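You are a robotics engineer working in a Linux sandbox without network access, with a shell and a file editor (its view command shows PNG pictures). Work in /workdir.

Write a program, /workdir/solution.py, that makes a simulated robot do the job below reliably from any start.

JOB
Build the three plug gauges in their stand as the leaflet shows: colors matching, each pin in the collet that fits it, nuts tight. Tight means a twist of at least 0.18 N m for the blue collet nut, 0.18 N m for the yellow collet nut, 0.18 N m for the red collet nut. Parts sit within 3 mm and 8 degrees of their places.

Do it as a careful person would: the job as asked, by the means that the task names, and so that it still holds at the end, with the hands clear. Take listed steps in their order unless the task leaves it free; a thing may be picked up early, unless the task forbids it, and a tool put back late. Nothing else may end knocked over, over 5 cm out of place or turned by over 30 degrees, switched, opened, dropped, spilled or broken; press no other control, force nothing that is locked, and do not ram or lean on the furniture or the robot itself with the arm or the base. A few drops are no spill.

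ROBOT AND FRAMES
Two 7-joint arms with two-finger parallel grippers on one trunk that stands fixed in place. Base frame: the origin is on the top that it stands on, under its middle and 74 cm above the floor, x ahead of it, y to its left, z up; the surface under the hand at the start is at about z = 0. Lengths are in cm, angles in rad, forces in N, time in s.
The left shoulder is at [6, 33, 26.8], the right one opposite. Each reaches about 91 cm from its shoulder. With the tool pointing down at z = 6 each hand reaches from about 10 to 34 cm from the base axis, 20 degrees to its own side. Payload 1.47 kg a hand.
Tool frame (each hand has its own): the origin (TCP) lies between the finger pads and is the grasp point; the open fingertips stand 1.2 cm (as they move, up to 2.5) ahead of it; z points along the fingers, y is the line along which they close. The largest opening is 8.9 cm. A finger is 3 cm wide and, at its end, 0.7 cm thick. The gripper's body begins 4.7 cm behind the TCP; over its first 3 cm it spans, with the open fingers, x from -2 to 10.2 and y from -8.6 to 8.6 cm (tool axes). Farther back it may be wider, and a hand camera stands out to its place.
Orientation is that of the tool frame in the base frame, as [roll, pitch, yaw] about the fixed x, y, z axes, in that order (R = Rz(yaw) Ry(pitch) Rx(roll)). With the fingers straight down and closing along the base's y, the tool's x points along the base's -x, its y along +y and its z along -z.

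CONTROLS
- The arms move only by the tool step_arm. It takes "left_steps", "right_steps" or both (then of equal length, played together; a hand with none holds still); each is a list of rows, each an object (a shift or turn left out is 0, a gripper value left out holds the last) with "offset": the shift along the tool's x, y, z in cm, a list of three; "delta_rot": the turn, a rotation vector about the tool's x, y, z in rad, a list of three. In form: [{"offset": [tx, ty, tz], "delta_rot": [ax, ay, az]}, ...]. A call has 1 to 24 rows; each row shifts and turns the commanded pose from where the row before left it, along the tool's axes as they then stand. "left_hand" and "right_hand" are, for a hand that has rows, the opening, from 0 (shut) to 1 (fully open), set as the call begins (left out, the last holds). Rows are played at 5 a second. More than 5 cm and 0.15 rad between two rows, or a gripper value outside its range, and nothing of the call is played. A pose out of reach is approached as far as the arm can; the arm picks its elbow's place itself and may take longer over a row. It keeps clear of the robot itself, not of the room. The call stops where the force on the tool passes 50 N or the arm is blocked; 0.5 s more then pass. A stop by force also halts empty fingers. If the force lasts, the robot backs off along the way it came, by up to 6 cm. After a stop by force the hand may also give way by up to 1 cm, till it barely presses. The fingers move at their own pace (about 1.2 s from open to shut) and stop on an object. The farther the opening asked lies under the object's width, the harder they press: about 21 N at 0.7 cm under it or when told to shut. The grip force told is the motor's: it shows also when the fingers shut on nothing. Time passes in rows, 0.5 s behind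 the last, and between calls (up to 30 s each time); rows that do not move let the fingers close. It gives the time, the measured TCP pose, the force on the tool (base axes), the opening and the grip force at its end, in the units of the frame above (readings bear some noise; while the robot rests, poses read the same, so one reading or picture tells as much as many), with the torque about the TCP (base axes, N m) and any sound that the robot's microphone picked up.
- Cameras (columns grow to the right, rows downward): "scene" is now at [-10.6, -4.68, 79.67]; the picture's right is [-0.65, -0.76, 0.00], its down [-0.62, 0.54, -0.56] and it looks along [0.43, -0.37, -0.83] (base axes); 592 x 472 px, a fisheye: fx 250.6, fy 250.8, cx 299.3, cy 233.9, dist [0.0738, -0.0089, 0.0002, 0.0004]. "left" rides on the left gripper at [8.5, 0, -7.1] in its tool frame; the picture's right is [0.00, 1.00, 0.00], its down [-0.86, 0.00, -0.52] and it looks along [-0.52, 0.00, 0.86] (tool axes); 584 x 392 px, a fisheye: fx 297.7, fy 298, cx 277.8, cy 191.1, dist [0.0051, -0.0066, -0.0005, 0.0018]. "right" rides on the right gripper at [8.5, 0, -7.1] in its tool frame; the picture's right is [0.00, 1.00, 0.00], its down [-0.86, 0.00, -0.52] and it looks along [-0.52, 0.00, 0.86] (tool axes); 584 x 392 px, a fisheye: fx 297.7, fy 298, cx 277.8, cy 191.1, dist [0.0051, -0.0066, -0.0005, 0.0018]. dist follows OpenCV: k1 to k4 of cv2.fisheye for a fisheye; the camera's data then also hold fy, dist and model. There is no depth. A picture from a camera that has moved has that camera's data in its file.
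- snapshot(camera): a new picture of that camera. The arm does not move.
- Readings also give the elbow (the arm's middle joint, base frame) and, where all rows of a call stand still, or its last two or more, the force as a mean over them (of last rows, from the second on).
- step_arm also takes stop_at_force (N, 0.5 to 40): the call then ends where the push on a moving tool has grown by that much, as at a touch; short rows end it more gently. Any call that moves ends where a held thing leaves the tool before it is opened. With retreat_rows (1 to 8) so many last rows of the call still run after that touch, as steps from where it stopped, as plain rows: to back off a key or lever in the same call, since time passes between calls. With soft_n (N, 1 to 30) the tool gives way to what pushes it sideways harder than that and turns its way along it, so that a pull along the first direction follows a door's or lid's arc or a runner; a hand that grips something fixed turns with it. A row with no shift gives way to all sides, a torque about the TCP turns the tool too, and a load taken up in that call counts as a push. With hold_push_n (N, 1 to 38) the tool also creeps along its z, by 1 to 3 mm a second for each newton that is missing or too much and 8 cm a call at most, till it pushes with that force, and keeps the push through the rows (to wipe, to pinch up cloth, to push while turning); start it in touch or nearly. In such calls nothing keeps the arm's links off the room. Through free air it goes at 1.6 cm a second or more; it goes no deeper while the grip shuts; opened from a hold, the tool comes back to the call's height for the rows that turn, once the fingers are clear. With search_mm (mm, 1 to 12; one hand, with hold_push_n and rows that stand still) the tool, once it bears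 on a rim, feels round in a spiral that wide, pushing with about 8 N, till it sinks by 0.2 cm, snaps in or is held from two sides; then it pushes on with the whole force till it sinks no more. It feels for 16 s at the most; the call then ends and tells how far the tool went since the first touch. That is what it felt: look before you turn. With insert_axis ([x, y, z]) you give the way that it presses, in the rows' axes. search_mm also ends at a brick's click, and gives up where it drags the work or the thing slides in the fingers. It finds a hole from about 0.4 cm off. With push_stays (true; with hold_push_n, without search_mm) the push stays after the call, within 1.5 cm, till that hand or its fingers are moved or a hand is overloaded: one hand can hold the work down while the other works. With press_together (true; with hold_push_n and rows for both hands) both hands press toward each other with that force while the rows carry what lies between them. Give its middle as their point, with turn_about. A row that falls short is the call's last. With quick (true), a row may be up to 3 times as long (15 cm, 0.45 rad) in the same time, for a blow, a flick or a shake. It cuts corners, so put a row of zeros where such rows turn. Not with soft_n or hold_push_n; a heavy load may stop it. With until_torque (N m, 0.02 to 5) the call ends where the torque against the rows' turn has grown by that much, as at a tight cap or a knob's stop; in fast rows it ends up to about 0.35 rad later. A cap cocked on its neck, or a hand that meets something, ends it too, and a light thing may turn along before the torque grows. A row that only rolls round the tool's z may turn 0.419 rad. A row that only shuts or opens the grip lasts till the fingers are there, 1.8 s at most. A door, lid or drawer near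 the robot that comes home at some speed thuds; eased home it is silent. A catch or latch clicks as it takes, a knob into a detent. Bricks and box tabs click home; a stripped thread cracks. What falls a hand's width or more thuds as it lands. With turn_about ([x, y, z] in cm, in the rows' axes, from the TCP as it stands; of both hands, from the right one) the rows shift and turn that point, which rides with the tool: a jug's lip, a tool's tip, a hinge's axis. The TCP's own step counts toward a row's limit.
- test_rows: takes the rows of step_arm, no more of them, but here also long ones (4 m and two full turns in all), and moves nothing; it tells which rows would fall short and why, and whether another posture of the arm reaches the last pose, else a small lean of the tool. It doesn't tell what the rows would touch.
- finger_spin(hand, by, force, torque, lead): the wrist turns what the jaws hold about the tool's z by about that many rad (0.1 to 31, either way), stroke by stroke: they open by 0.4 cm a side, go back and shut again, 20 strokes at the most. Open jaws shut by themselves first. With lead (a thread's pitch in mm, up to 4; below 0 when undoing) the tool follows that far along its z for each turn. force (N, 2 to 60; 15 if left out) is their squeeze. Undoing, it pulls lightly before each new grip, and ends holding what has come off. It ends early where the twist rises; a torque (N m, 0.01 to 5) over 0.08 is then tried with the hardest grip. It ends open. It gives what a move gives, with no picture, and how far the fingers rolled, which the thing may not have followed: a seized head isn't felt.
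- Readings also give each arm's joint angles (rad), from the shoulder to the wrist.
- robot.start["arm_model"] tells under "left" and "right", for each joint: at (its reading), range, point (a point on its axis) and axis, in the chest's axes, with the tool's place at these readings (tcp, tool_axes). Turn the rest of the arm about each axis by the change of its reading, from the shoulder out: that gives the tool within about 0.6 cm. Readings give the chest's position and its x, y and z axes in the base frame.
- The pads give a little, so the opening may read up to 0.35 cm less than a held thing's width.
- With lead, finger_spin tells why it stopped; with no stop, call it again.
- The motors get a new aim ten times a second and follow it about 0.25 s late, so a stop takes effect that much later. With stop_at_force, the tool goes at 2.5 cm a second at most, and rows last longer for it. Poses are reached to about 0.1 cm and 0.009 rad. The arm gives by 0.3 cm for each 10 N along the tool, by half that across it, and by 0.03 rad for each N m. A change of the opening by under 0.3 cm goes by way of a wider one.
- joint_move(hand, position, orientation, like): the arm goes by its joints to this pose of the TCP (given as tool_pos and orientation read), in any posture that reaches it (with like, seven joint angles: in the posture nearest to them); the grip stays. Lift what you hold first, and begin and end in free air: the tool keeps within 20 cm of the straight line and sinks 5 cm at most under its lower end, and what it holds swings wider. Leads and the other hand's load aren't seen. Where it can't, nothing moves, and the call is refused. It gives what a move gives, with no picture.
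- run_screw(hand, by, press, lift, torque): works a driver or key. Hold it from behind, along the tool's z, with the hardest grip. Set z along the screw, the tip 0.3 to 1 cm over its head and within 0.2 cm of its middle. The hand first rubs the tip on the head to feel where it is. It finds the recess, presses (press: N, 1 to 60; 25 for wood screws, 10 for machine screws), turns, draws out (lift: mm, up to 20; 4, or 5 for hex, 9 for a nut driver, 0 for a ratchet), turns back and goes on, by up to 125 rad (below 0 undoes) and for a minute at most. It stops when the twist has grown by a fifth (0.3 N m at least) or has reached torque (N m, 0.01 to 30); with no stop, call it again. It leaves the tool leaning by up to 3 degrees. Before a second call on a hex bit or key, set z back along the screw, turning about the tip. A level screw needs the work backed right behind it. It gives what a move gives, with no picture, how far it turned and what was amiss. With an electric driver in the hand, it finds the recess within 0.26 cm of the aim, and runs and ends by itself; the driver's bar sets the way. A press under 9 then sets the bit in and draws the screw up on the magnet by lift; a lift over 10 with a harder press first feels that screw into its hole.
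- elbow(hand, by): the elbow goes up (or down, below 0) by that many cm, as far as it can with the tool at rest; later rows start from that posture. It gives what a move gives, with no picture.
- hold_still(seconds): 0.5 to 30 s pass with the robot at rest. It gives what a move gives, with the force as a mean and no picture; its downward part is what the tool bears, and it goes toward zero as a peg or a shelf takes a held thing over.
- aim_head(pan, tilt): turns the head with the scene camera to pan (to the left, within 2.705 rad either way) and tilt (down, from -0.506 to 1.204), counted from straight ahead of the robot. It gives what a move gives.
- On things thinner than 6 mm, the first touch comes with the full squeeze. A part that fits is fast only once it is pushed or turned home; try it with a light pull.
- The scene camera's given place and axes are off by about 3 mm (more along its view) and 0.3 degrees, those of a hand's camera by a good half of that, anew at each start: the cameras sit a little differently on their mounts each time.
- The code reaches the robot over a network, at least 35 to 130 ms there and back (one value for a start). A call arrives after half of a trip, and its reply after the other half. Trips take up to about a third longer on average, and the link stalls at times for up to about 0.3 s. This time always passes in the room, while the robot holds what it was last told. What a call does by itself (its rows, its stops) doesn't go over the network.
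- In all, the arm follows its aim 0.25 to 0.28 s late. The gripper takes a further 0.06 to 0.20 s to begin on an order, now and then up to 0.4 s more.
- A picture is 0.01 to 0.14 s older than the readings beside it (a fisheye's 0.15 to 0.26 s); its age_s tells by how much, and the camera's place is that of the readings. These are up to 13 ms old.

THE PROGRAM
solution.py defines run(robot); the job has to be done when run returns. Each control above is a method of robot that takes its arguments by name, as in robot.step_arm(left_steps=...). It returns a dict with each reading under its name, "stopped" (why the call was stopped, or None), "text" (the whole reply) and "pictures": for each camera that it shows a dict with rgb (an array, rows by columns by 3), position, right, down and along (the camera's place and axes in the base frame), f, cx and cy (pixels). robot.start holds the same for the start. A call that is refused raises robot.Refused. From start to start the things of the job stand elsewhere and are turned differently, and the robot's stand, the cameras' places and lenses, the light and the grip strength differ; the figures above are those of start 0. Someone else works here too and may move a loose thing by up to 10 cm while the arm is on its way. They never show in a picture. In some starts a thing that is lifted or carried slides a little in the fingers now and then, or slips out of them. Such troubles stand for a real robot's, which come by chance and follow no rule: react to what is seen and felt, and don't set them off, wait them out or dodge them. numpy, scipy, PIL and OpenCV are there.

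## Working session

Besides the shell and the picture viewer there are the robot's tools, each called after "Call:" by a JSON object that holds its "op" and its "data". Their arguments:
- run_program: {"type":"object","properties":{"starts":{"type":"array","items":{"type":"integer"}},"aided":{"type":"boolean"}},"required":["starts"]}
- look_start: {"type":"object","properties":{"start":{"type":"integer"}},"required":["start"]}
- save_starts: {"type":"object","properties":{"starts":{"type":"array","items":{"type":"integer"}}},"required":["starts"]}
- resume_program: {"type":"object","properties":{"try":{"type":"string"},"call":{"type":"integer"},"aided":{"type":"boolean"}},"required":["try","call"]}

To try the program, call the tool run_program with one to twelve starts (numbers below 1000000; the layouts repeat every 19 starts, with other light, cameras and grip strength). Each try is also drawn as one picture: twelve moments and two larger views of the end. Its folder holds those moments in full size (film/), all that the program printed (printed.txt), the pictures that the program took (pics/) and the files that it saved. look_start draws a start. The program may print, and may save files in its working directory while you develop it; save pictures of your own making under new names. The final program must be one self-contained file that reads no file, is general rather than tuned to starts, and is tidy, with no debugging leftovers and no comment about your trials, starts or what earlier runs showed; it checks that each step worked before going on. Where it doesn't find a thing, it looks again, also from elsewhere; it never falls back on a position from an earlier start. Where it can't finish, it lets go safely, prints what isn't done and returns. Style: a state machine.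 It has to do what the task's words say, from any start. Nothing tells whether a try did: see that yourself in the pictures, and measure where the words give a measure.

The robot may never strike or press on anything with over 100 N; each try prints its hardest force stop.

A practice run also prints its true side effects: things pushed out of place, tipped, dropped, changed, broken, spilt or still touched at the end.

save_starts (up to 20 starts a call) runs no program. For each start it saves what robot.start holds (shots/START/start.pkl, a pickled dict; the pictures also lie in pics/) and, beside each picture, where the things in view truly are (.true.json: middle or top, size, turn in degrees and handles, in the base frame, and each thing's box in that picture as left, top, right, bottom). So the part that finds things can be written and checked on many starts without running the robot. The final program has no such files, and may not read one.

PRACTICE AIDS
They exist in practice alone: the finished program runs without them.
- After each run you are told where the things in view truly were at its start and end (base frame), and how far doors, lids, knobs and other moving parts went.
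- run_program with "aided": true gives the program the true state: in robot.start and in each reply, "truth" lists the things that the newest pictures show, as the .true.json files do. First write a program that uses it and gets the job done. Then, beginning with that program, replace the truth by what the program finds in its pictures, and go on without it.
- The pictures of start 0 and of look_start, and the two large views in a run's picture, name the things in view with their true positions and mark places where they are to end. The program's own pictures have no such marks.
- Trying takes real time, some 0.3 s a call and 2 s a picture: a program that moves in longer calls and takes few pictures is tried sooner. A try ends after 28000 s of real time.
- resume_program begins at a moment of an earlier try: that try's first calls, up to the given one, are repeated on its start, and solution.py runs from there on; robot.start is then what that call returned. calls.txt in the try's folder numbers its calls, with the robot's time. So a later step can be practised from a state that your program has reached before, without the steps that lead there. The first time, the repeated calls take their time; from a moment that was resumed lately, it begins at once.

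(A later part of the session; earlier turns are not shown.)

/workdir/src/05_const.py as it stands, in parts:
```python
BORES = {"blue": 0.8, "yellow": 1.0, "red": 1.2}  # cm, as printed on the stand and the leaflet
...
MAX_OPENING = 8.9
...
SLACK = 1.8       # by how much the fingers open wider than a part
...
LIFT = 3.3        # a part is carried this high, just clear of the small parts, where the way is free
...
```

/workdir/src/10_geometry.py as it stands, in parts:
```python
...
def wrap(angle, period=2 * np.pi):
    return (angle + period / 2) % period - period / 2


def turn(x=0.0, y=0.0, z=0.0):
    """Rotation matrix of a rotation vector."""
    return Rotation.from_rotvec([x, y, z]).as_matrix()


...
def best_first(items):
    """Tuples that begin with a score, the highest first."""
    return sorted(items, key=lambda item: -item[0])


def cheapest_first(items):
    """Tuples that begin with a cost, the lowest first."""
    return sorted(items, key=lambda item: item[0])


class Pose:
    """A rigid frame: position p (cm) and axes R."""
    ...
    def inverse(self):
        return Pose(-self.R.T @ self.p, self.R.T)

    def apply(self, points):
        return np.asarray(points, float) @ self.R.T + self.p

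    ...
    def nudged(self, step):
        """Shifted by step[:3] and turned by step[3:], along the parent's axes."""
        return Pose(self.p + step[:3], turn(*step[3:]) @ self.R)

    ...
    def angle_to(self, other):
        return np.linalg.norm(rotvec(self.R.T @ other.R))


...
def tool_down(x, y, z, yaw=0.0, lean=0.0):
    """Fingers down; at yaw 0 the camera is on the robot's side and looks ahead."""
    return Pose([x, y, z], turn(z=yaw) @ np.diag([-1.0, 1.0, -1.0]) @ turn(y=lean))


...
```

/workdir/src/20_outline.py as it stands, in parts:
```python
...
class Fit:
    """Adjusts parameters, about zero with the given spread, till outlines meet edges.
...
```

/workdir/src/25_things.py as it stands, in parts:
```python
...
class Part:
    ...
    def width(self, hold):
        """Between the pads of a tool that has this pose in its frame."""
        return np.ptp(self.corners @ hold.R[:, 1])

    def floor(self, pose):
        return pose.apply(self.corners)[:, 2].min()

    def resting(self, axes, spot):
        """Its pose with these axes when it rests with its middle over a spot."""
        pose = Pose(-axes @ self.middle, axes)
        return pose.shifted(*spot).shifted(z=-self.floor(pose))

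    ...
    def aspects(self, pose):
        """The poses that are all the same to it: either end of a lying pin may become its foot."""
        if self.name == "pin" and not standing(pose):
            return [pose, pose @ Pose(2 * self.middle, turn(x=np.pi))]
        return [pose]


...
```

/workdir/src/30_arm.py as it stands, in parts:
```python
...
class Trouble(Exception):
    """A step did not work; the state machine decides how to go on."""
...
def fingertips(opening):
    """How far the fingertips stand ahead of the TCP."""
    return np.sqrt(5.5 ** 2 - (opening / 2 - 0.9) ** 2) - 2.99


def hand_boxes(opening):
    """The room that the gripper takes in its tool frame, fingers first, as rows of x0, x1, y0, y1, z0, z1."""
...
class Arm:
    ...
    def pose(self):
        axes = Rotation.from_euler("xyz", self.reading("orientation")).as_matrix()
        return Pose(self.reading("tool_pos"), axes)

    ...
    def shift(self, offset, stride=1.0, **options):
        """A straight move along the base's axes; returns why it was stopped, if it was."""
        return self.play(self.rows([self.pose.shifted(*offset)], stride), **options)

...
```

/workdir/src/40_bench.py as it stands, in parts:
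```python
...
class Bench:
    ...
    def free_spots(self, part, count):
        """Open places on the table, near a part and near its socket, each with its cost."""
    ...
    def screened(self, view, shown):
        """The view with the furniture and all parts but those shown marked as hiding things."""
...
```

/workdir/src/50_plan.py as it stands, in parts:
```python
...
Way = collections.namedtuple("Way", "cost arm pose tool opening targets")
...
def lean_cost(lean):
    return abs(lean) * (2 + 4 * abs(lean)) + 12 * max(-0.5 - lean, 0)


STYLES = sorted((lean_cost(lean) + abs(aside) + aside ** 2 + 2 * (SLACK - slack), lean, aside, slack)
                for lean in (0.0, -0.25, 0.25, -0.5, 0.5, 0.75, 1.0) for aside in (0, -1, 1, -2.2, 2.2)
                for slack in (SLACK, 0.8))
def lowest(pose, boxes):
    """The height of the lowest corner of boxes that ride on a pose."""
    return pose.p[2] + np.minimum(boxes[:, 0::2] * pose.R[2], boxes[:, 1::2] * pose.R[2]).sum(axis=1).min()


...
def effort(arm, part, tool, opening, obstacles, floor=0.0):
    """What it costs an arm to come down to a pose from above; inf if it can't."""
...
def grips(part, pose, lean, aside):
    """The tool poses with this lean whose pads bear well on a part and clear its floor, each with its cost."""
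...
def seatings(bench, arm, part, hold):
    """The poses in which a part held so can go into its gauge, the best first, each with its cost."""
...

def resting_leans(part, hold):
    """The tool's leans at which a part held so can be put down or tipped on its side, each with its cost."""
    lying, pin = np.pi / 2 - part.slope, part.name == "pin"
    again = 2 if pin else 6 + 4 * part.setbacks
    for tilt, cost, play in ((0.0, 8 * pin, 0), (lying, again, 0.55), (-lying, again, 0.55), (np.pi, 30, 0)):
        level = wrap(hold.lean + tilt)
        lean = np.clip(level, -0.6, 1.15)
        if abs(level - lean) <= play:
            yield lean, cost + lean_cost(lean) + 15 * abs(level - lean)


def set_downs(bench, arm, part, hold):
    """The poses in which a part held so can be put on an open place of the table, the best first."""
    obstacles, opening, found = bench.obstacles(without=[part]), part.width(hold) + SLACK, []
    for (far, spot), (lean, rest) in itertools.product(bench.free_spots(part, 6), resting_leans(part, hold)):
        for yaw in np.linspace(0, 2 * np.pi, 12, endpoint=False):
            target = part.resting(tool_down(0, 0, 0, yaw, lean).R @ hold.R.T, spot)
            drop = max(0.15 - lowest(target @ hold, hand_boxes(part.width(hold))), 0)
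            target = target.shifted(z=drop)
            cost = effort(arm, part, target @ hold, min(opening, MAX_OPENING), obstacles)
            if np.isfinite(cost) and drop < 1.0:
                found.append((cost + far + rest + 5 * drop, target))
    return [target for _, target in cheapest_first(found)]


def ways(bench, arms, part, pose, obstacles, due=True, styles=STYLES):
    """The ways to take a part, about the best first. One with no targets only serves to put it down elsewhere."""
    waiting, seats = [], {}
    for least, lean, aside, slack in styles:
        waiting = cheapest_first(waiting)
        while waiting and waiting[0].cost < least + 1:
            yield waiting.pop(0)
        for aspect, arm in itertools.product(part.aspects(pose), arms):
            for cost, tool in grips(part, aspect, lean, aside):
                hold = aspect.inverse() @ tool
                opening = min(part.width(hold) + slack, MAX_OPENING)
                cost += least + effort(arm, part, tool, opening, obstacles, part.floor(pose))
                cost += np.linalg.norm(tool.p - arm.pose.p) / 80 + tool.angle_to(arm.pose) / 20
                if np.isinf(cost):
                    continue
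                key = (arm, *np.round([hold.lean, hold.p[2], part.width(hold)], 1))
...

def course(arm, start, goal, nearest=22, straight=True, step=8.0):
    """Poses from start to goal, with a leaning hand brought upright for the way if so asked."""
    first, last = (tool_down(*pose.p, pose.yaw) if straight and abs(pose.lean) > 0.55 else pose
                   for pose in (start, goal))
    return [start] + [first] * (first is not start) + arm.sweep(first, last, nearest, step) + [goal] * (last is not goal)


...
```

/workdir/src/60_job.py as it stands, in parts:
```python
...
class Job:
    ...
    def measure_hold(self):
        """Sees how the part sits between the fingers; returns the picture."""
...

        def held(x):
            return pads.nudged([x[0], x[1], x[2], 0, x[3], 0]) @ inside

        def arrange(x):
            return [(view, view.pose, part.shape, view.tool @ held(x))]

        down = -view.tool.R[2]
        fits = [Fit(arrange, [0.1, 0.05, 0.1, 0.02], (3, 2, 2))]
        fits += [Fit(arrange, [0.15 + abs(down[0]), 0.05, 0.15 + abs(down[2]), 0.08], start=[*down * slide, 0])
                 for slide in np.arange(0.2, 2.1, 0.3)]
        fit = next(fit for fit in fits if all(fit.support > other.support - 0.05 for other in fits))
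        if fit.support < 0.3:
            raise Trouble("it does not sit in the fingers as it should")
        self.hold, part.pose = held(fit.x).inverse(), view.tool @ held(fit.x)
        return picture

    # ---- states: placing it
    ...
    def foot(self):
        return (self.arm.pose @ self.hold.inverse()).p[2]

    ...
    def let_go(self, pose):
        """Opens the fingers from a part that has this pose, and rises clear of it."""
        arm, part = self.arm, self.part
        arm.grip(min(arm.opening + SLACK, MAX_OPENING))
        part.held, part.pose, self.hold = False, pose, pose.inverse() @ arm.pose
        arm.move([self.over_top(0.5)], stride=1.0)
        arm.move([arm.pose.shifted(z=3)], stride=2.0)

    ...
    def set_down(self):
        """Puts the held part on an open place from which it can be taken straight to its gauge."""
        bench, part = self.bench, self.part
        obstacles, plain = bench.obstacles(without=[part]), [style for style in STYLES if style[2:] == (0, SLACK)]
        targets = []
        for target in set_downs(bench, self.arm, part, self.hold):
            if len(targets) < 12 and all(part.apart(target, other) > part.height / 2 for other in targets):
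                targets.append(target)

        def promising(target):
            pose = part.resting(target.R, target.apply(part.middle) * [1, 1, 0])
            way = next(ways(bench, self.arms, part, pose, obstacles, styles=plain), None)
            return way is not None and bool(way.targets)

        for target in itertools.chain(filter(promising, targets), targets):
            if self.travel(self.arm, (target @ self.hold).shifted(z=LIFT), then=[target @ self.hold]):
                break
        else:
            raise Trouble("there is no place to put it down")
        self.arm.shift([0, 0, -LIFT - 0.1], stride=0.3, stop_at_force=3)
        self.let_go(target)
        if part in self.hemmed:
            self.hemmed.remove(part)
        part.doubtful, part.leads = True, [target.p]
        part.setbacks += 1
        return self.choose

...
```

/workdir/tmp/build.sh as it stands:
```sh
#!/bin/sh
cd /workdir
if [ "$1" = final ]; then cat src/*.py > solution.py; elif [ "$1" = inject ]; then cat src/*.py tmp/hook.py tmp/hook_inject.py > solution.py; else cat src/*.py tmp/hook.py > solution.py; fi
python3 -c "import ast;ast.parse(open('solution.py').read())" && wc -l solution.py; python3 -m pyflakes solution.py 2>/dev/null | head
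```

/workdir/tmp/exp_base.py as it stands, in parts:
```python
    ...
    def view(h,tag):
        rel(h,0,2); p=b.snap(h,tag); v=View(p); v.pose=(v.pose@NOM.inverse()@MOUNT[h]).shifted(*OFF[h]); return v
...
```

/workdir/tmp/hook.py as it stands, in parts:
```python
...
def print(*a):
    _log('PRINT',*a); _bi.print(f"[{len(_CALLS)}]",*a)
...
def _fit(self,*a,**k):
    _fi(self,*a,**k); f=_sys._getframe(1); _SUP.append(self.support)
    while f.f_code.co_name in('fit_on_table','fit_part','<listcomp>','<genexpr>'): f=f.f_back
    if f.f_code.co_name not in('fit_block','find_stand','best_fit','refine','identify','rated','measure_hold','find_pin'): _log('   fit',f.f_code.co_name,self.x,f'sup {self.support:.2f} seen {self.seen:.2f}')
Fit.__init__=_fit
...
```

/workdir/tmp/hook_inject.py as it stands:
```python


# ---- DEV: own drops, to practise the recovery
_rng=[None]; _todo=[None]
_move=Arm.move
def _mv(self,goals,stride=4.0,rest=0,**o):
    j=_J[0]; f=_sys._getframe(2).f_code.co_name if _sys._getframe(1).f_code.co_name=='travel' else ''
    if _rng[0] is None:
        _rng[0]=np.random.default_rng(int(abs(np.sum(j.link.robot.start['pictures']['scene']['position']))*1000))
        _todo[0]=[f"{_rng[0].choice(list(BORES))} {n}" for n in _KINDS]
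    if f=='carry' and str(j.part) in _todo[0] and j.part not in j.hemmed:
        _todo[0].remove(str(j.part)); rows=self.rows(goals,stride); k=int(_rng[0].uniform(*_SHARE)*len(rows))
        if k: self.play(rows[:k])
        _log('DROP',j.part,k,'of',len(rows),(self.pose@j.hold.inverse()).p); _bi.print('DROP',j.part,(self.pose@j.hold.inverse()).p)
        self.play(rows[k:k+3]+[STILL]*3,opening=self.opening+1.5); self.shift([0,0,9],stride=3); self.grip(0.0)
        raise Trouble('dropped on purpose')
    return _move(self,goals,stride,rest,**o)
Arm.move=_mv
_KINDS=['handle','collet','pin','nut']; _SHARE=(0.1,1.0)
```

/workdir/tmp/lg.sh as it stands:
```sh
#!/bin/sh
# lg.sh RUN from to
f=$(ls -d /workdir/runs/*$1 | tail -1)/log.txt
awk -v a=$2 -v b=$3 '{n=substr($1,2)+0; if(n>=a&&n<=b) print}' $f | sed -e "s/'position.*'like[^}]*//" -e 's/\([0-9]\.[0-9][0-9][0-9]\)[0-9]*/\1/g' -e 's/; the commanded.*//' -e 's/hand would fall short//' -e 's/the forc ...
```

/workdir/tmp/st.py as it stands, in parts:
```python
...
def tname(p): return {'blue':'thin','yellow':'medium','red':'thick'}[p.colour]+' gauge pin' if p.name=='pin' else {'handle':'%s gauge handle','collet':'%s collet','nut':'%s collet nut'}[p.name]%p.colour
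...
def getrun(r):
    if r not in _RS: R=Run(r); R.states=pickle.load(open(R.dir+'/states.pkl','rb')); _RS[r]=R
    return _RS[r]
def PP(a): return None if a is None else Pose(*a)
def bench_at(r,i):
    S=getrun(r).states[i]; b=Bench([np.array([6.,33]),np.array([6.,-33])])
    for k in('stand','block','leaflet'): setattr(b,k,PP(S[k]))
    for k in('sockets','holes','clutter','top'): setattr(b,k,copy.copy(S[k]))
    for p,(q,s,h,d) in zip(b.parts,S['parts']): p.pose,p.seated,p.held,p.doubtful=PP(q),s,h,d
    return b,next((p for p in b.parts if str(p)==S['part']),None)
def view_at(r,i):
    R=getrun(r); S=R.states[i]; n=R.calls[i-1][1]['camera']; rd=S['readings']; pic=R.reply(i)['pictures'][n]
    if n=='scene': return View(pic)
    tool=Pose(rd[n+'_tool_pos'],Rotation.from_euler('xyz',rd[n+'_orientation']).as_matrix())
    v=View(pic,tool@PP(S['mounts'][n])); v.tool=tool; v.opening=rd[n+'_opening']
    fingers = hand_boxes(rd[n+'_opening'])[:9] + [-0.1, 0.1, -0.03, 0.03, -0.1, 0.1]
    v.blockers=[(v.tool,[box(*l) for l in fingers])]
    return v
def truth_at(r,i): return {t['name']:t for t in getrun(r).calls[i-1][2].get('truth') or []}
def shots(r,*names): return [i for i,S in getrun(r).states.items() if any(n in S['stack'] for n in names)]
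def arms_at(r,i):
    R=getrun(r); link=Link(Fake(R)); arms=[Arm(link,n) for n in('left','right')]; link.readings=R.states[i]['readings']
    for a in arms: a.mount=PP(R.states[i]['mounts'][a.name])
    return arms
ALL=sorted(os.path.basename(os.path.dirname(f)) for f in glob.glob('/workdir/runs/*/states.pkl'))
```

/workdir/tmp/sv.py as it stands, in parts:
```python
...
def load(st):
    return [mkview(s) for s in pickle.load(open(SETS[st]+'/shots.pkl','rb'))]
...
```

```bash
cd /workdir && cp -r src old/src_v4 && python3 - <<'E'
def sub(f,a,b):
    s=open(f).read(); assert s.count(a)==1,(f,a,s.count(a)); open(f,'w').write(s.replace(a,b))
s=open('src/50_plan.py').read()
a=s.index('def resting_leans'); b=s.index('def course')
s=s[:a]+'''def resting_leans(part, hold):
    """How a part held so can be put down or tipped on its side: the cost, the tool's lean, and how far it falls."""
    lying, pin = np.pi / 2 - part.slope, part.name == "pin"
    detour = 2 if pin else 6 + 4 * part.setbacks
    for tilt, cost, play in ((0, 8 * pin, 0), (lying, detour, 0.55), (-lying, detour, 0.55), (np.pi, 30 + 2 * detour, 0)):
        level = wrap(hold.lean + tilt)
        lean = np.clip(level, -0.6, 1.15)
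        tool = part.resting(tool_down(0, 0, 0, 0, lean).R @ hold.R.T, np.zeros(3)) @ hold
        fall = max(0.15 - lowest(tool, hand_boxes(part.width(hold))), 0)
        if abs(level - lean) <= play and fall < 1.0:
            yield cost + lean_cost(lean) + 15 * abs(level - lean) + 15 * fall, lean, fall


def set_downs(bench, arm, part, hold, rests):
    """The poses in which a part held so can be put on an open place of the table, the best first, with their costs."""
    obstacles, opening, found = bench.obstacles(without=[part]), min(part.width(hold) + SLACK, MAX_OPENING), []
    for (far, spot), (rest, lean, fall) in itertools.product(bench.free_spots(part, 10), rests):
        for yaw in np.linspace(0, 2 * np.pi, 12, endpoint=False):
            target = part.resting(tool_down(0, 0, 0, yaw, lean).R @ hold.R.T, spot + [0, 0, fall])
            cost = effort(arm, part, target @ hold, opening, obstacles)
            if np.isfinite(cost):
                found.append((cost + far + rest, target))
    return cheapest_first(found)


def ways(bench, arms, part, pose, obstacles, due=True, styles=STYLES):
    """The ways to take a part, about the best first. One with no targets only serves to put it down elsewhere."""
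    waiting, seats, room = [], {}, {}

    def putting_down(arm, hold):
        rest, lean, fall = min(resting_leans(part, hold), default=(99, 0, 0))
        key = (arm, round(lean, 1))
        if lean > 0.6 and key not in room:
            room[key] = (set_downs(bench, arm, part, hold, [(0, lean, fall)]) or [[99]])[0][0]
        return rest + room.get(key, 0)

    for least, lean, aside, slack in styles:
        waiting = cheapest_first(waiting)
        while waiting and waiting[0].cost < least + 1:
            yield waiting.pop(0)
        for aspect, arm in itertools.product(part.aspects(pose), arms):
            for cost, tool in grips(part, aspect, lean, aside):
                hold = aspect.inverse() @ tool
                opening = min(part.width(hold) + slack, MAX_OPENING)
                cost += least + effort(arm, part, tool, opening, obstacles, part.floor(pose))
                cost += np.linalg.norm(tool.p - arm.pose.p) / 80 + tool.angle_to(arm.pose) / 20
                if np.isinf(cost):
                    continue
                key = (arm, *np.round([hold.lean, hold.p[2], part.width(hold)], 1))
                if key not in seats:
                    seats[key] = seatings(bench, arm, part, hold)[:4] if due else []
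                if seats[key]:
                    waiting.append(Way(cost + seats[key][0][0], arm, aspect, tool, opening, [t for _, t in seats[key]]))
                waiting.append(Way(cost + putting_down(arm, hold) + 20 * due, arm, aspect, tool, opening, []))
    yield from cheapest_first(waiting)


'''+s[b:]
open('src/50_plan.py','w').write(s)
sub('src/60_job.py','''        for target in set_downs(bench, self.arm, part, self.hold):
''','''        for _, target in set_downs(bench, self.arm, part, self.hold, resting_leans(part, self.hold)):
''')
sub('src/60_job.py','''        self.arm.shift([0, 0, -LIFT - 0.1], stride=0.3, stop_at_force=3)
        self.let_go(target)
''','''        for z in target.p[2] + np.array([-0.1, 0.15]):
            if self.foot() > z + 0.1:
                self.arm.shift([0, 0, z - self.foot()], stride=0.3, stop_at_force=3)
        self.let_go(target)
''')
sub('src/60_job.py','''        def held(x):
            return pads.nudged([x[0], x[1], x[2], 0, x[3], 0]) @ inside

        def arrange(x):
            return [(view, view.pose, part.shape, view.tool @ held(x))]

        down = -view.tool.R[2]
        fits = [Fit(arrange, [0.1, 0.05, 0.1, 0.02], (3, 2, 2))]
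        fits += [Fit(arrange, [0.15 + abs(down[0]), 0.05, 0.15 + abs(down[2]), 0.08], start=[*down * slide, 0])
                 for slide in np.arange(0.2, 2.1, 0.3)]
        fit = next(fit for fit in fits if all(fit.support > other.support - 0.05 for other in fits))
        if fit.support < 0.3:
            raise Trouble("it does not sit in the fingers as it should")
        self.hold, part.pose = held(fit.x).inverse(), view.tool @ held(fit.x)
        return picture
''','''        def fitted(lean, slide):
            """Where it is if it slid about so far while the tool had this lean, and the support for that."""
            def held(x):
                return pads.nudged([*turn(y=-lean) @ x[:3], 0, x[3], 0]) @ inside

            spread, reaches = ([0.1, 0.05, 1.0, 0.08], (4, 3, 2, 2)) if slide else ([0.1, 0.05, 0.1, 0.02], (3, 2, 2))
            fit = Fit(lambda x: [(view, view.pose, part.shape, view.tool @ held(x))], spread, reaches, [0, 0, slide, 0])
            return fit.support, held(fit.x)

        leans = [view.tool.lean] + [0.0] * int(abs(view.tool.lean) > 0.2)
        fits = [fitted(0.0, 0.0)] + [fitted(lean, slide) for slide in np.arange(0.2, 2.1, 0.3) for lean in leans]
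        support, held = next(fit for fit in fits if fit[0] > best_first(fits)[0][0] - 0.05)
        if support < 0.3:
            raise Trouble("it does not sit in the fingers as it should")
        self.hold, part.pose = held.inverse(), view.tool @ held
        return picture
''')
E
cat > tmp/t57.py <<'E'
exec(open('/workdir/tmp/st.py').read())
T=tool_down(0,0,0,.3,.7); assert np.allclose(turn(y=-.7)@[0,0,1],-T.R[2]),(turn(y=-.7)@[0,0,1],-T.R[2])
class A: pass
out=[]
for r in ALL[int(sys.argv[1])::2]:
    R=getrun(r); I=shots(r,'measure_hold')
    for i in I:
        b,p=bench_at(r,i); t=truth_at(r,i).get(tname(p)); v=view_at(r,i)
        if not t or v.opening<.4: continue
        j=Job.__new__(Job); j.bench,j.part,j.hold=b,p,PP(R.states[i]['hold']); j.arm=A(); j.arm.look=lambda:v; j.arm.opening=v.opening
        def err(h):
            P=v.tool@h.inverse(); d=P.R.T@(np.array(t['centre'])-P.apply([0,0,p.height/2+.03])); return np.hypot(*d[:2]),d[2]
        e0=err(j.hold)
        try: j.measure_hold(); e1=err(j.hold)
        except Trouble: e1=(9,9)
        out.append((r,i,str(p),v.tool.lean,j.hold.lean,*e0,*e1))
pickle.dump(out,open(f'tmp/mh{sys.argv[2]}_{sys.argv[1]}.pkl','wb'))
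E
(python3 tmp/t57.py 0 new & python3 tmp/t57.py 1 new; wait); mv src src_new && cp -r old/src_v4 src && (python3 tmp/t57.py 0 old & python3 tmp/t57.py 1 old; wait); rm -rf src && mv src_new src
cat > tmp/t58.py <<'E'
import pickle,numpy as np,sys
L=lambda n:[x for k in(0,1) for x in pickle.load(open(f'tmp/mh{n}_{k}.pkl','rb'))]
O,N=L(sys.argv[1]),L(sys.argv[2]); print(len(O))
for n,X in(('old',O),('new',N)):
    e=np.abs([x[7:] for x in X]); print(n,'lat>.2',(e[:,0]>.2).sum(),'ax>.3',(e[:,1]>.3).sum(),'med',np.median(e,0).round(3),np.percentile(e,90,axis=0).round(2))
for o,n in zip(O,N):
    if max(o[7],n[7])>.22 or max(abs(o[8]),abs(n[8]))>.33: print(o[0][:3],o[0][-2:],o[1],o[2],'lean %.2f %.2f'%o[3:5],'prior %.2f %.2f'%o[5:7],'old %.2f %.2f'%o[7:],'new %.2f %.2f'%n[7:])
E
python3 tmp/t58.py old new
```

```text
873
old lat>.2 18 ax>.3 13 med [0.052 0.031] [0.1  0.08]
new lat>.2 18 ax>.3 15 med [0.052 0.031] [0.1  0.08]
017 39 911 red nut lean -0.51 0.87 prior 0.37 -0.89 old 9.00 9.00 new 0.08 -0.77
017 39 914 red nut lean -0.50 0.87 prior 0.33 -0.91 old 9.00 9.00 new 0.31 -0.34
017 39 917 red nut lean -0.50 0.84 prior 0.39 -0.88 old 0.37 -0.08 new 0.07 -0.52
017 39 922 red nut lean 0.84 0.84 prior 0.39 -0.17 old 0.28 -0.18 new 0.28 -0.18
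017 54 274 yellow collet lean -0.00 0.11 prior 0.05 0.37 old 0.02 0.44 new 0.02 0.40
018 62 349 blue collet lean 0.49 -0.87 prior 0.03 -0.05 old 0.27 -0.04 new 0.23 -0.04
018 69 1034 red collet lean -1.20 -1.26 prior 1.29 0.68 old 1.90 2.36 new 0.54 0.89
019 63 303 blue collet lean -0.00 0.00 prior 0.19 0.02 old 9.00 9.00 new 9.00 9.00
019 63 306 blue collet lean 0.00 0.04 prior 0.25 0.00 old 0.98 0.06 new 1.03 0.07
019 63 349 blue collet lean 0.94 0.95 prior 0.07 0.08 old 0.06 0.05 new 0.23 0.26
019 63 556 yellow pin lean 1.06 1.05 prior 0.01 -0.03 old 0.05 -0.02 new 0.14 1.99
019 73 1130 yellow collet lean 0.83 0.84 prior 0.17 0.06 old 0.23 0.50 new 0.21 0.47
020 72 911 blue collet lean 0.95 0.95 prior 0.02 -0.09 old 0.02 -0.12 new 0.26 0.16
020 77 694 red pin lean 1.07 1.01 prior 0.11 -0.01 old 0.35 -0.87 new 0.14 -0.18
018 59 138 blue handle lean 0.75 -0.82 prior 0.03 -0.05 old 0.03 -0.07 new 0.43 -0.01
018 59 434 blue pin lean 0.01 0.07 prior 0.05 0.02 old 0.10 0.54 new 0.11 0.55
018 59 462 yellow pin lean 0.00 -0.03 prior 0.05 -1.14 old 0.08 -0.01 new 0.06 0.65
019 75 387 yellow collet lean 0.95 0.79 prior 0.06 0.03 old 0.30 0.47 new 0.07 0.18
020 60 384 blue collet lean 0.00 0.00 prior 0.12 -0.05 old 9.00 9.00 new 9.00 9.00
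020 60 387 blue collet lean 0.00 0.00 prior 0.16 0.00 old 9.00 9.00 new 9.00 9.00
020 70 570 blue pin lean -0.50 1.42 prior 0.17 -0.03 old 0.30 0.33 new 0.18 -0.06
020 70 583 blue pin lean 1.42 1.39 prior 0.25 0.39 old 0.24 0.45 new 0.29 0.63
020 73 578 yellow pin lean 1.07 1.05 prior 0.02 -0.05 old 0.47 0.16 new 0.10 0.99
020 73 588 yellow pin lean 1.05 1.07 prior 1.03 0.57 old 1.42 0.30 new 0.92 0.72
020 73 600 yellow pin lean 1.07 1.10 prior 1.41 0.27 old 1.52 0.30 new 1.52 0.30
```

```bash
cd /workdir && cat > tmp/t59.py <<'E'
exec(open('/workdir/tmp/st.py').read())
out=[]
for r in ALL[int(sys.argv[1])::2]:
    R=getrun(r); I=shots(r,'measure_hold')
    for i in I:
        b,part=bench_at(r,i); t=truth_at(r,i).get(tname(part)); v=view_at(r,i)
        if not t or v.opening<.4: continue
        hold=PP(R.states[i]['hold'])
        view, pads = b.screened(v, [part]), Pose([0, 0, fingertips(v.opening) - 0.5]); inside = pads.inverse() @ hold.inverse()
        def fitted(lean, slide):
            def held(x): return pads.nudged([*turn(y=-lean) @ x[:3], 0, x[3], 0]) @ inside
            spread, reaches = ([0.1, 0.05, 1.0, 0.08], (4, 3, 2, 2)) if slide else ([0.1, 0.05, 0.1, 0.02], (3, 2, 2))
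            fit = Fit(lambda x: [(view, view.pose, part.shape, view.tool @ held(x))], spread, reaches, [0, 0, slide, 0])
            H=held(fit.x); P=v.tool@H; d=P.R.T@(np.array(t['centre'])-P.apply([0,0,part.height/2+.03])); m=(hold@H).apply(part.middle)-part.middle
            return slide,lean,fit.support,fit.seen,np.hypot(*m[:2]),abs(m[2]),np.hypot(*d[:2]),d[2]
        leans = [view.tool.lean] + [0.0] * int(abs(view.tool.lean) > 0.2)
        out.append((r,i,str(part),v.tool.lean,np.array([fitted(0.0, 0.0)] + [fitted(lean, slide) for slide in np.arange(0.2, 2.1, 0.3) for lean in leans])))
pickle.dump(out,open(f'tmp/mf_{sys.argv[1]}.pkl','wb'))
E
(python3 tmp/t59.py 0 & python3 tmp/t59.py 1; wait)
cat > tmp/t60.py <<'E'
import pickle,numpy as np,itertools
X=[x for k in(0,1) for x in pickle.load(open(f'tmp/mf_{k}.pkl','rb'))]
def pick(F,a,l,x,cap=.5): return F[np.argmax(F[:,2]-a*(F[:,0]>0)-l*np.minimum(F[:,4],cap)-x*F[:,5])]
for a,l,x in itertools.product((0,.03,.06),(0,.2,.4,.6),(0.01,.03,.06,.1)):
    E=np.array([pick(f[4],a,l,x) for f in X]); print(a,l,x,'lat',(E[:,6]>.2).sum(),'unseen',(E[:,7]<-.3).sum(),'false',(E[:,7]>.3).sum(),end=' | ' if x<.1 else '\n')
for f in X:
    e=pick(f[4],.03,.4,.06)
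    if e[6]>.2 or abs(e[7])>.3: print(f[0][:3],f[0][-2:],f[1],f[2],round(f[3],2),e.round(2),f[4][0,[2,6,7]].round(2))
E
python3 tmp/t60.py
```

```text
0 0 0.01 lat 20 unseen 3 false 17 | 0 0 0.03 lat 20 unseen 3 false 13 | 0 0 0.06 lat 20 unseen 3 false 11 | 0 0 0.1 lat 18 unseen 4 false 6
0 0.2 0.01 lat 15 unseen 3 false 14 | 0 0.2 0.03 lat 15 unseen 3 false 11 | 0 0.2 0.06 lat 14 unseen 3 false 8 | 0 0.2 0.1 lat 14 unseen 4 false 7
0 0.4 0.01 lat 12 unseen 3 false 10 | 0 0.4 0.03 lat 12 unseen 3 false 8 | 0 0.4 0.06 lat 12 unseen 3 false 7 | 0 0.4 0.1 lat 12 unseen 4 false 5
0 0.6 0.01 lat 13 unseen 3 false 9 | 0 0.6 0.03 lat 13 unseen 3 false 8 | 0 0.6 0.06 lat 13 unseen 4 false 6 | 0 0.6 0.1 lat 13 unseen 4 false 5
0.03 0 0.01 lat 17 unseen 3 false 13 | 0.03 0 0.03 lat 17 unseen 3 false 11 | 0.03 0 0.06 lat 17 unseen 4 false 7 | 0.03 0 0.1 lat 15 unseen 4 false 6
0.03 0.2 0.01 lat 13 unseen 3 false 10 | 0.03 0.2 0.03 lat 13 unseen 3 false 8 | 0.03 0.2 0.06 lat 12 unseen 4 false 6 | 0.03 0.2 0.1 lat 12 unseen 4 false 5
0.03 0.4 0.01 lat 13 unseen 3 false 8 | 0.03 0.4 0.03 lat 13 unseen 3 false 7 | 0.03 0.4 0.06 lat 13 unseen 4 false 5 | 0.03 0.4 0.1 lat 13 unseen 4 false 4
0.03 0.6 0.01 lat 12 unseen 3 false 8 | 0.03 0.6 0.03 lat 12 unseen 3 false 6 | 0.03 0.6 0.06 lat 12 unseen 4 false 4 | 0.03 0.6 0.1 lat 11 unseen 4 false 4
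0.06 0 0.01 lat 15 unseen 3 false 12 | 0.06 0 0.03 lat 15 unseen 3 false 8 | 0.06 0 0.06 lat 14 unseen 4 false 6 | 0.06 0 0.1 lat 13 unseen 7 false 5
0.06 0.2 0.01 lat 12 unseen 3 false 9 | 0.06 0.2 0.03 lat 13 unseen 3 false 7 | 0.06 0.2 0.06 lat 12 unseen 4 false 5 | 0.06 0.2 0.1 lat 13 unseen 5 false 4
0.06 0.4 0.01 lat 12 unseen 3 false 7 | 0.06 0.4 0.03 lat 12 unseen 4 false 5 | 0.06 0.4 0.06 lat 12 unseen 4 false 4 | 0.06 0.4 0.1 lat 13 unseen 5 false 4
0.06 0.6 0.01 lat 11 unseen 3 false 7 | 0.06 0.6 0.03 lat 11 unseen 4 false 4 | 0.06 0.6 0.06 lat 11 unseen 4 false 4 | 0.06 0.6 0.1 lat 12 unseen 5 false 4
017 39 911 red nut -0.51 [ 0.    0.    0.19  0.98  0.06  0.06  0.31 -0.95] [ 0.19  0.31 -0.95]
017 39 914 red nut -0.5 [ 0.8   0.    0.46  0.96  0.63  0.56  0.31 -0.34] [ 0.19  0.24 -0.97]
017 39 917 red nut -0.5 [ 0.    0.    0.18  1.    0.08  0.06  0.31 -0.95] [ 0.18  0.31 -0.95]
017 39 922 red nut 0.84 [ 0.    0.    0.47  0.96  0.12  0.01  0.28 -0.18] [ 0.47  0.28 -0.18]
017 54 274 yellow collet -0.0 [ 0.2  -0.    0.48  0.78  0.08  0.03  0.02  0.4 ] [0.39 0.04 0.39]
018 69 1034 red collet -1.2 [0.   0.   0.26 0.81 0.01 0.03 1.28 0.66] [0.26 1.28 0.66]
019 63 306 blue collet 0.0 [ 0.    0.    0.21  0.87  0.05  0.01  0.21 -0.01] [ 0.21  0.21 -0.01]
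019 63 349 blue collet 0.94 [0.5  0.   0.75 0.96 0.23 0.15 0.23 0.26] [0.6  0.06 0.05]
020 72 911 blue collet 0.95 [0.2  0.   0.85 0.89 0.28 0.21 0.26 0.16] [ 0.64  0.02 -0.12]
018 59 462 yellow pin 0.0 [ 0.    0.    0.77  0.58  0.03  0.04  0.06 -1.18] [ 0.77  0.06 -1.18]
019 69 142 blue handle 0.25 [ 0.    0.    0.68  0.87  0.09  0.03  0.21 -0.05] [ 0.68  0.21 -0.05]
019 72 620 blue collet 0.95 [0.2  0.   0.9  0.96 0.29 0.2  0.22 0.23] [ 0.6   0.06 -0.04]
020 70 583 blue pin 1.42 [0.2  1.42 0.69 0.76 0.13 0.23 0.29 0.63] [0.63 0.24 0.45]
020 73 578 yellow pin 1.07 [1.4  1.07 0.8  0.9  0.16 1.04 0.1  0.99] [ 0.63  0.01 -0.05]
020 73 588 yellow pin 1.05 [0.2  0.   0.67 0.81 0.07 0.11 0.92 0.72] [0.59 1.08 0.58]
020 73 600 yellow pin 1.07 [0.   0.   0.71 0.73 0.11 0.02 1.52 0.3 ] [0.71 1.52 0.3 ]
```

```bash
cd /workdir && python3 - <<'E'
def sub(f,a,b):
    s=open(f).read(); assert s.count(a)==1,(f,a,s.count(a)); open(f,'w').write(s.replace(a,b))
sub('src/60_job.py','''            """Where it is if it slid about so far while the tool had this lean, and the support for that."""
''','''            """Its pose if it slid about so far while the tool had this lean: how likely, how well shown, the pose."""
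''')
sub('src/60_job.py','''            return fit.support, held(fit.x)
''','''            shift = (self.hold @ held(fit.x)).apply(part.middle) - part.middle
            doubt = 0.03 * (bool(slide) + abs(shift[2])) + 0.4 * min(np.hypot(*shift[:2]), 0.5)
            return fit.support - doubt, fit.support, held(fit.x)
''')
sub('src/60_job.py','''        support, held = next(fit for fit in fits if fit[0] > best_first(fits)[0][0] - 0.05)
''','''        _, support, held = best_first(fits)[0]
''')
E
W=175 tmp/lg.sh 020_start60 334 440 | grep  "plan\|identify\|refine\|stop_at_force\|MOVED\|PRINT\|hold\|in_gauge\|true" | grep -v "0.674" | head -40
```

```text
[334] PRINT carry (blue collet): dropped on purpose
[341]    MOVED blue collet [28.6, 5.1, 4.8] [30.2, 6.4, 1.0] -42.0 83
[361]    true [30.2, 6.4, 1.0] -42.0 tilt 83 
[366]    true [30.2, 6.4, 1.0] -42.0 tilt 83 
[370]    true [30.2, 6.4, 1.0] -42.0 tilt 83 
[370]    identify True [30.14  6.42  0.96] yaw 44 tilt 83
[372]    plan right [30.14  6.42  2.62] yaw -0.80 lean 0.00 hold [0.   1.65 1.64] 0.00 cpu 2.6
[374]    true [30.2, 6.4, 1.0] -42.0 tilt 83 
[374]    refine 0.880 [30.11  6.42  0.96] yaw 44 tilt 83
[377]    true [30.2, 6.4, 1.0] -42.0 tilt 83 
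[377]    refine 0.722 [30.12  6.44  0.96] yaw 45 tilt 83
[379]    step_arm {'stop_at_force': 6} [30.17, 6.43, 2.6] F [-0.3, -0.8, 0.0] o 4.91 0.1  
[384]    true [30.0, 6.5, 4.3] -46.0 tilt 92 heldoff [-0.   -0.06 -0.12]
[384] PRINT carry (blue collet): it does not sit in the fingers as it should
[387]    true [30.0, 6.5, 7.7] -46.0 tilt 92 heldoff [ 0.02 -0.02 -0.16]
[387] PRINT carry (blue collet): it does not sit in the fingers as it should
[391]    step_arm {'stop_at_force': 3} [24.13, 20.12, 2.61] F [-0.5, 0.8, 0.2] o 2.92 27.2 stopped in row 12 (right hand): TOUCH
[402]    MOVED blue collet [30.0, 6.5, 7.7] [24.3, 20.0, 1.0] 3.0 83
[402]    true [24.3, 20.0, 1.0] 3.0 tilt 83 
[406]    true [24.3, 20.0, 1.0] 3.0 tilt 83 
[411]    true [24.3, 20.0, 1.0] 3.0 tilt 83 
[411]    identify True [24.26 19.96  0.96] yaw 88 tilt 83
[417]    plan right [24.29 21.09  2.92] yaw -1.60 lean -0.25 hold [0.   1.81 2.8 ] 1.20 cpu 5.7
[419]    true [24.3, 20.0, 1.0] 3.0 tilt 83 
[419]    refine 0.916 [24.26 19.96  0.96] yaw 89 tilt 83
[422]    true [24.3, 20.0, 1.0] 3.0 tilt 83 
[422]    refine 0.883 [24.26 19.97  0.96] yaw 88 tilt 83
[424]    step_arm {'stop_at_force': 6} [24.27, 21.18, 2.93] F [0.6, -0.4, 0.1] o 3.89 0.0  
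[430]    true [24.3, 20.0, 4.2] 3.0 tilt 83 heldoff [-0.02 -0.03 -0.03]
[430]    hold [-0.03  1.82  2.81] lean 1.204 [0.72 0.73 0.15 0.17 0.15 0.12 0.15 0.06]
[434]    true [21.4, 2.9, 12.4] 78.0 tilt 0 heldoff [ 0.   -0.02 -0.04]
[434]    hold [-0.03  1.81  2.79] lean 1.206 [0.85 0.84 0.85 0.36 0.29 0.31 0.28 0.29]
[437]    step_arm {'stop_at_force': 4} [22.83, 1.66, 11.67] F [0.1, -0.2, 0.6] o 2.07 28.0  
```

```bash
cd /workdir && python3 - <<'E'
def sub(f,a,b):
    s=open(f).read(); assert s.count(a)==1,(f,a,s.count(a)); open(f,'w').write(s.replace(a,b))
sub('src/50_plan.py','''    for tilt, cost, play in ((0, 8 * pin, 0), (lying, detour, 0.55), (-lying, detour, 0.55), (np.pi, 30 + 2 * detour, 0)):
        level = wrap(hold.lean + tilt)
''','''    rests = (0, 8 * pin, 0), (lying, detour, 0.55), (-lying, detour, 0.55), (np.pi, 30 + 2 * detour, 0)
    by_its_ends = abs(hold.R[2, 1]) > 0.7
    for tilt, cost, play in [(-hold.lean, detour, 0)] if by_its_ends else rests:
        level = wrap(hold.lean + tilt)
''')
E
cat > tmp/t61.py <<'E'
exec(open('/workdir/tmp/st.py').read())
import time
C=[('020_start70',733,0),('020_start70',772,1),('020_start60',1025,0),('020_start60',1066,1),('020_start72',1031,0),('020_start72',1100,1),('020_start60',374,0),('019_start60',1870,1),('020_start72',228,1)]
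for r,i,sb in C[int(sys.argv[1])::2]:
    i=min(s for s in getrun(r).states if s>=i)
    b,p=bench_at(r,i); arms=arms_at(r,i); p.setbacks=sb+1; t0=time.time(); print(r,i,p,p.pose.apply(p.middle).round(1),round(p.pose.R[2,2],2))
    seen=set()
    for w in ways(b,arms,p,p.pose,b.obstacles(without=[p])):
        hold=w.pose.inverse()@w.tool; k=(w.arm.name,round(w.tool.lean,2))
        if k in seen: continue
        seen.add(k); sd=set_downs(b,w.arm,p,hold,resting_leans(p,hold))[:1]
        print(f'   {w.cost:.1f}',w.arm.name,f'lean {w.tool.lean:.2f} hold',hold.p.round(1),round(hold.lean,2),len(w.targets),[(round(c,1),t.apply(p.middle).round(1).tolist(),round((t@hold).lean,2),round(p.floor(t),2),round(np.degrees(np.arccos(t.R[2,2])))) for c,t in sd],f'{time.time()-t0:.0f}s')
        if len(seen)>2: break
E
(python3 tmp/t61.py 0 > tmp/o0.txt 2>&1 & python3 tmp/t61.py 1 > tmp/o1.txt 2>&1; wait); cat tmp/o0.txt tmp/o1.txt | sed 's/np.float64//g'
```

```text
020_start70 733 blue nut [48.3  7.   1.1] -1.0
   47.4 right lean 0.75 hold [ 1.7  0.  -0.7] -2.39 0 [((19.9), [40.0, 2.0, 1.7], (-0.6), (0.0), 103)] 17s
   48.4 right lean 0.50 hold [ 1.6  0.  -0.8] -2.64 0 [((23.5), [40.0, 2.0, 1.8], (-0.6), (0.0), 117)] 18s
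   48.9 left lean 0.75 hold [ 1.6 -0.4 -0.7] -2.39 0 [((19.8), [40.0, 2.0, 1.7], (-0.6), (0.0), 103)] 19s
020_start60 1025 red nut [27.2 -7.9  1.1] -1.0
   48.0 left lean 0.75 hold [-0.9 -0.  -0.8] -2.39 0 [((21.4), [36.0, 0.0, 1.8], (-0.6), (0.05), 103)] 17s
   48.4 right lean -0.50 hold [-1.6  0.  -0.8] 2.64 0 [((22.1), [36.0, 0.0, 1.6], (1.07), (0.0), 90)] 18s
   50.2 right lean 0.75 hold [-1.2 -1.2 -0.7] -2.39 0 [((19.9), [36.0, -8.0, 1.7], (-0.6), (0.0), 103)] 19s
020_start72 1031 yellow collet [23.  19.9  1.4] -1.0
   57.4 right lean 0.00 hold [ 1.  -0.   0.2] -3.14 0 [((32.5), [24.0, 32.0, 1.5], (1.15), (0.0), 114)] 20s
   58.9 right lean 0.75 hold [ 0.6 -0.2 -0.1] -2.39 0 [((33.4), [24.0, 24.0, 2.1], (-0.6), (0.8), 103)] 21s
   61.0 right lean 1.00 hold [-1.  -0.6  0.1] -2.14 0 [((31.4), [24.0, 24.0, 1.9], (-0.6), (0.91), 88)] 21s
020_start60 374 blue collet [30.1  6.4  1. ] 0.12
   35.4 right lean 0.00 hold [0.  1.7 1.6] 0.0 0 [((12.2), [24.0, 20.0, 1.0], (0.0), (0.0), 83)] 3s
   35.9 left lean 0.00 hold [0.  1.7 1.6] -0.0 0 [((13.2), [24.0, 20.0, 1.0], (-0.0), (0.0), 83)] 3s
   36.9 right lean 0.25 hold [0.6 1.9 1.7] 0.25 0 [((12.2), [24.0, 20.0, 1.0], (-0.0), (0.0), 83)] 4s
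020_start72 228 red handle [ 9.7 -3.8  1.2] 0.0
   20.3 left lean -0.25 hold [0.  1.7 6.1] 1.32 1 [((20.0), [36.0, 22.0, 1.2], (-0.25), (0.04), 90)] 3s
   41.6 left lean -0.50 hold [0.  1.8 5.5] 1.07 0 [((14.2), [12.0, -16.0, 4.1], (1.07), (-0.0), 0)] 4s
   42.4 right lean -0.25 hold [1.1 0.7 4.1] 0.55 0 [((18.8), [38.0, -18.0, 1.3], (0.0), (0.0), 90)] 5s
020_start70 772 blue nut [27.  33.1  1.1] -1.0
   48.5 right lean 0.75 hold [-0.4 -0.8 -0.8] -2.39 0 [((24.3), [34.0, 30.0, 1.8], (-0.6), (0.05), 103)] 20s
   49.1 right lean 0.50 hold [ 0.3 -0.5 -0.8] -2.64 0 [((27.1), [34.0, 30.0, 1.8], (-0.6), (0.0), 117)] 21s
   49.8 left lean 0.50 hold [ 0.   0.6 -0.8] -2.64 0 [((26.3), [26.0, 30.0, 1.8], (-0.6), (0.0), 117)] 22s
020_start60 1066 red nut [ 20.5 -44.9   1.1] -1.0
   50.0 left lean 0.75 hold [-0.2  0.9 -0.8] -2.39 0 [((27.8), [36.0, 0.0, 1.8], (-0.6), (0.05), 103)] 14s
   50.2 right lean 0.50 hold [ 0.3 -0.5 -0.8] -2.64 0 [((27.1), [22.0, -42.0, 1.8], (-0.6), (0.0), 117)] 15s
   51.8 left lean 1.00 hold [-1.   1.7 -0.5] -2.14 0 [((23.2), [36.0, 0.0, 1.6], (-0.57), (0.0), 90)] 15s
020_start72 1100 yellow collet [24.1 26.1  1.4] -1.0
   62.3 right lean 0.75 hold [-0.4 -0.4 -0.1] -2.39 0 [((37.0), [24.0, 26.0, 2.1], (-0.6), (0.79), 103)] 24s
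   62.8 right lean 0.00 hold [-1.   0.   0.2] 3.14 0 [((36.1), [30.0, 32.0, 1.5], (1.15), (0.0), 114)] 24s
   64.6 right lean 1.00 hold [-0.8 -0.8  0.1] -2.14 0 [((35.0), [24.0, 26.0, 1.9], (-0.6), (0.91), 88)] 25s
019_start60 1870 red nut [ 27.2 -19.8   1.6] 0.0
   28.3 right lean 0.25 hold [0.  1.7 0.8] -1.32 2 [((18.1), [34.0, -8.0, 1.6], (0.25), (0.0), 90)] 6s
   29.2 right lean 0.00 hold [-0.   1.5  2.4] -1.57 3 [((17.4), [34.0, -8.0, 1.6], (0.0), (0.0), 90)] 7s
   35.6 left lean 0.00 hold [-0.   1.5  1.4] -1.57 0 [((17.4), [34.0, -8.0, 1.6], (0.0), (0.0), 90)] 8s
```

```bash
cd /workdir && python3 - <<'E'
def sub(f,a,b):
    s=open(f).read(); assert s.count(a)==1,(f,a,s.count(a)); open(f,'w').write(s.replace(a,b))
sub('src/50_plan.py','''    rests = (0, 8 * pin, 0), (lying, detour, 0.55), (-lying, detour, 0.55), (np.pi, 30 + 2 * detour, 0)
''','''    tipping = 0.1 if part.name == "nut" else 0.55  # a nut that is tipped over does not stay on its side
    rests = (0, 8 * pin, 0), (lying, detour, tipping), (-lying, detour, tipping), (np.pi, 30 + 2 * detour, 0)
''')
sub('tmp/hook_inject.py','''_todo[0]=[f"{_rng[0].choice(list(BORES))} {n}" for n in _KINDS]''','''_todo[0]=[f"{c} {n}" for n,k in _KINDS for c in _rng[0].permutation(list(BORES))[:k]]''')
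sub('tmp/hook_inject.py',"_KINDS=['handle','collet','pin','nut']; _SHARE=(0.1,1.0)","_KINDS=[('collet',2),('nut',3)]; _SHARE=(0.25,0.6)")
sub('tmp/hook.py',"'rated','measure_hold','find_pin')","'rated','measure_hold','find_pin','fitted')")
E
(python3 tmp/t61.py 0 > tmp/o0.txt 2>&1 & python3 tmp/t61.py 1 > tmp/o1.txt 2>&1; wait); cat tmp/o0.txt tmp/o1.txt | sed 's/np.float64//g' | grep -A2 "nut"; tmp/build.sh inject
```

```text
020_start70 733 blue nut [48.3  7.   1.1] -1.0
   49.1 right lean -0.50 hold [ 1.6  0.  -0.8] 2.64 0 [((22.7), [28.0, 30.0, 1.6], (1.07), (0.0), 90)] 14s
   49.5 left lean -0.50 hold [ 1.6 -0.4 -0.8] 2.64 0 [((21.7), [40.0, 2.0, 1.6], (1.07), (0.0), 90)] 15s
--
020_start60 1025 red nut [27.2 -7.9  1.1] -1.0
   48.4 right lean -0.50 hold [-1.6  0.  -0.8] 2.64 0 [((22.1), [36.0, 0.0, 1.6], (1.07), (0.0), 90)] 15s
   50.6 left lean 1.00 hold [-1.4  1.4 -0.5] -2.14 0 [((16.8), [36.0, 0.0, 1.6], (-0.57), (0.0), 90)] 16s
--
020_start70 772 blue nut [27.  33.1  1.1] -1.0
   50.4 right lean 1.00 hold [-1.  -1.7 -0.5] -2.14 0 [((19.4), [34.0, 30.0, 1.6], (-0.57), (0.0), 90)] 20s
   52.5 right lean -0.50 hold [ 1.2 -1.2 -0.8] 2.64 0 [((25.6), [26.0, 30.0, 1.6], (1.07), (0.0), 90)] 21s
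--
020_start60 1066 red nut [ 20.5 -44.9   1.1] -1.0
   51.8 left lean 1.00 hold [-1.   1.7 -0.5] -2.14 0 [((23.2), [36.0, 0.0, 1.6], (-0.57), (0.0), 90)] 13s
   54.0 right lean -0.50 hold [-1.6  0.  -0.8] 2.64 0 [((28.5), [36.0, 0.0, 1.6], (1.07), (0.0), 90)] 14s
--
019_start60 1870 red nut [ 27.2 -19.8   1.6] 0.0
   28.3 right lean 0.25 hold [0.  1.7 0.8] -1.32 2 [((18.1), [34.0, -8.0, 1.6], (0.25), (0.0), 90)] 6s
   29.2 right lean 0.00 hold [-0.   1.5  2.4] -1.57 3 [((17.4), [34.0, -8.0, 1.6], (0.0), (0.0), 90)] 7s
2041 solution.py
```

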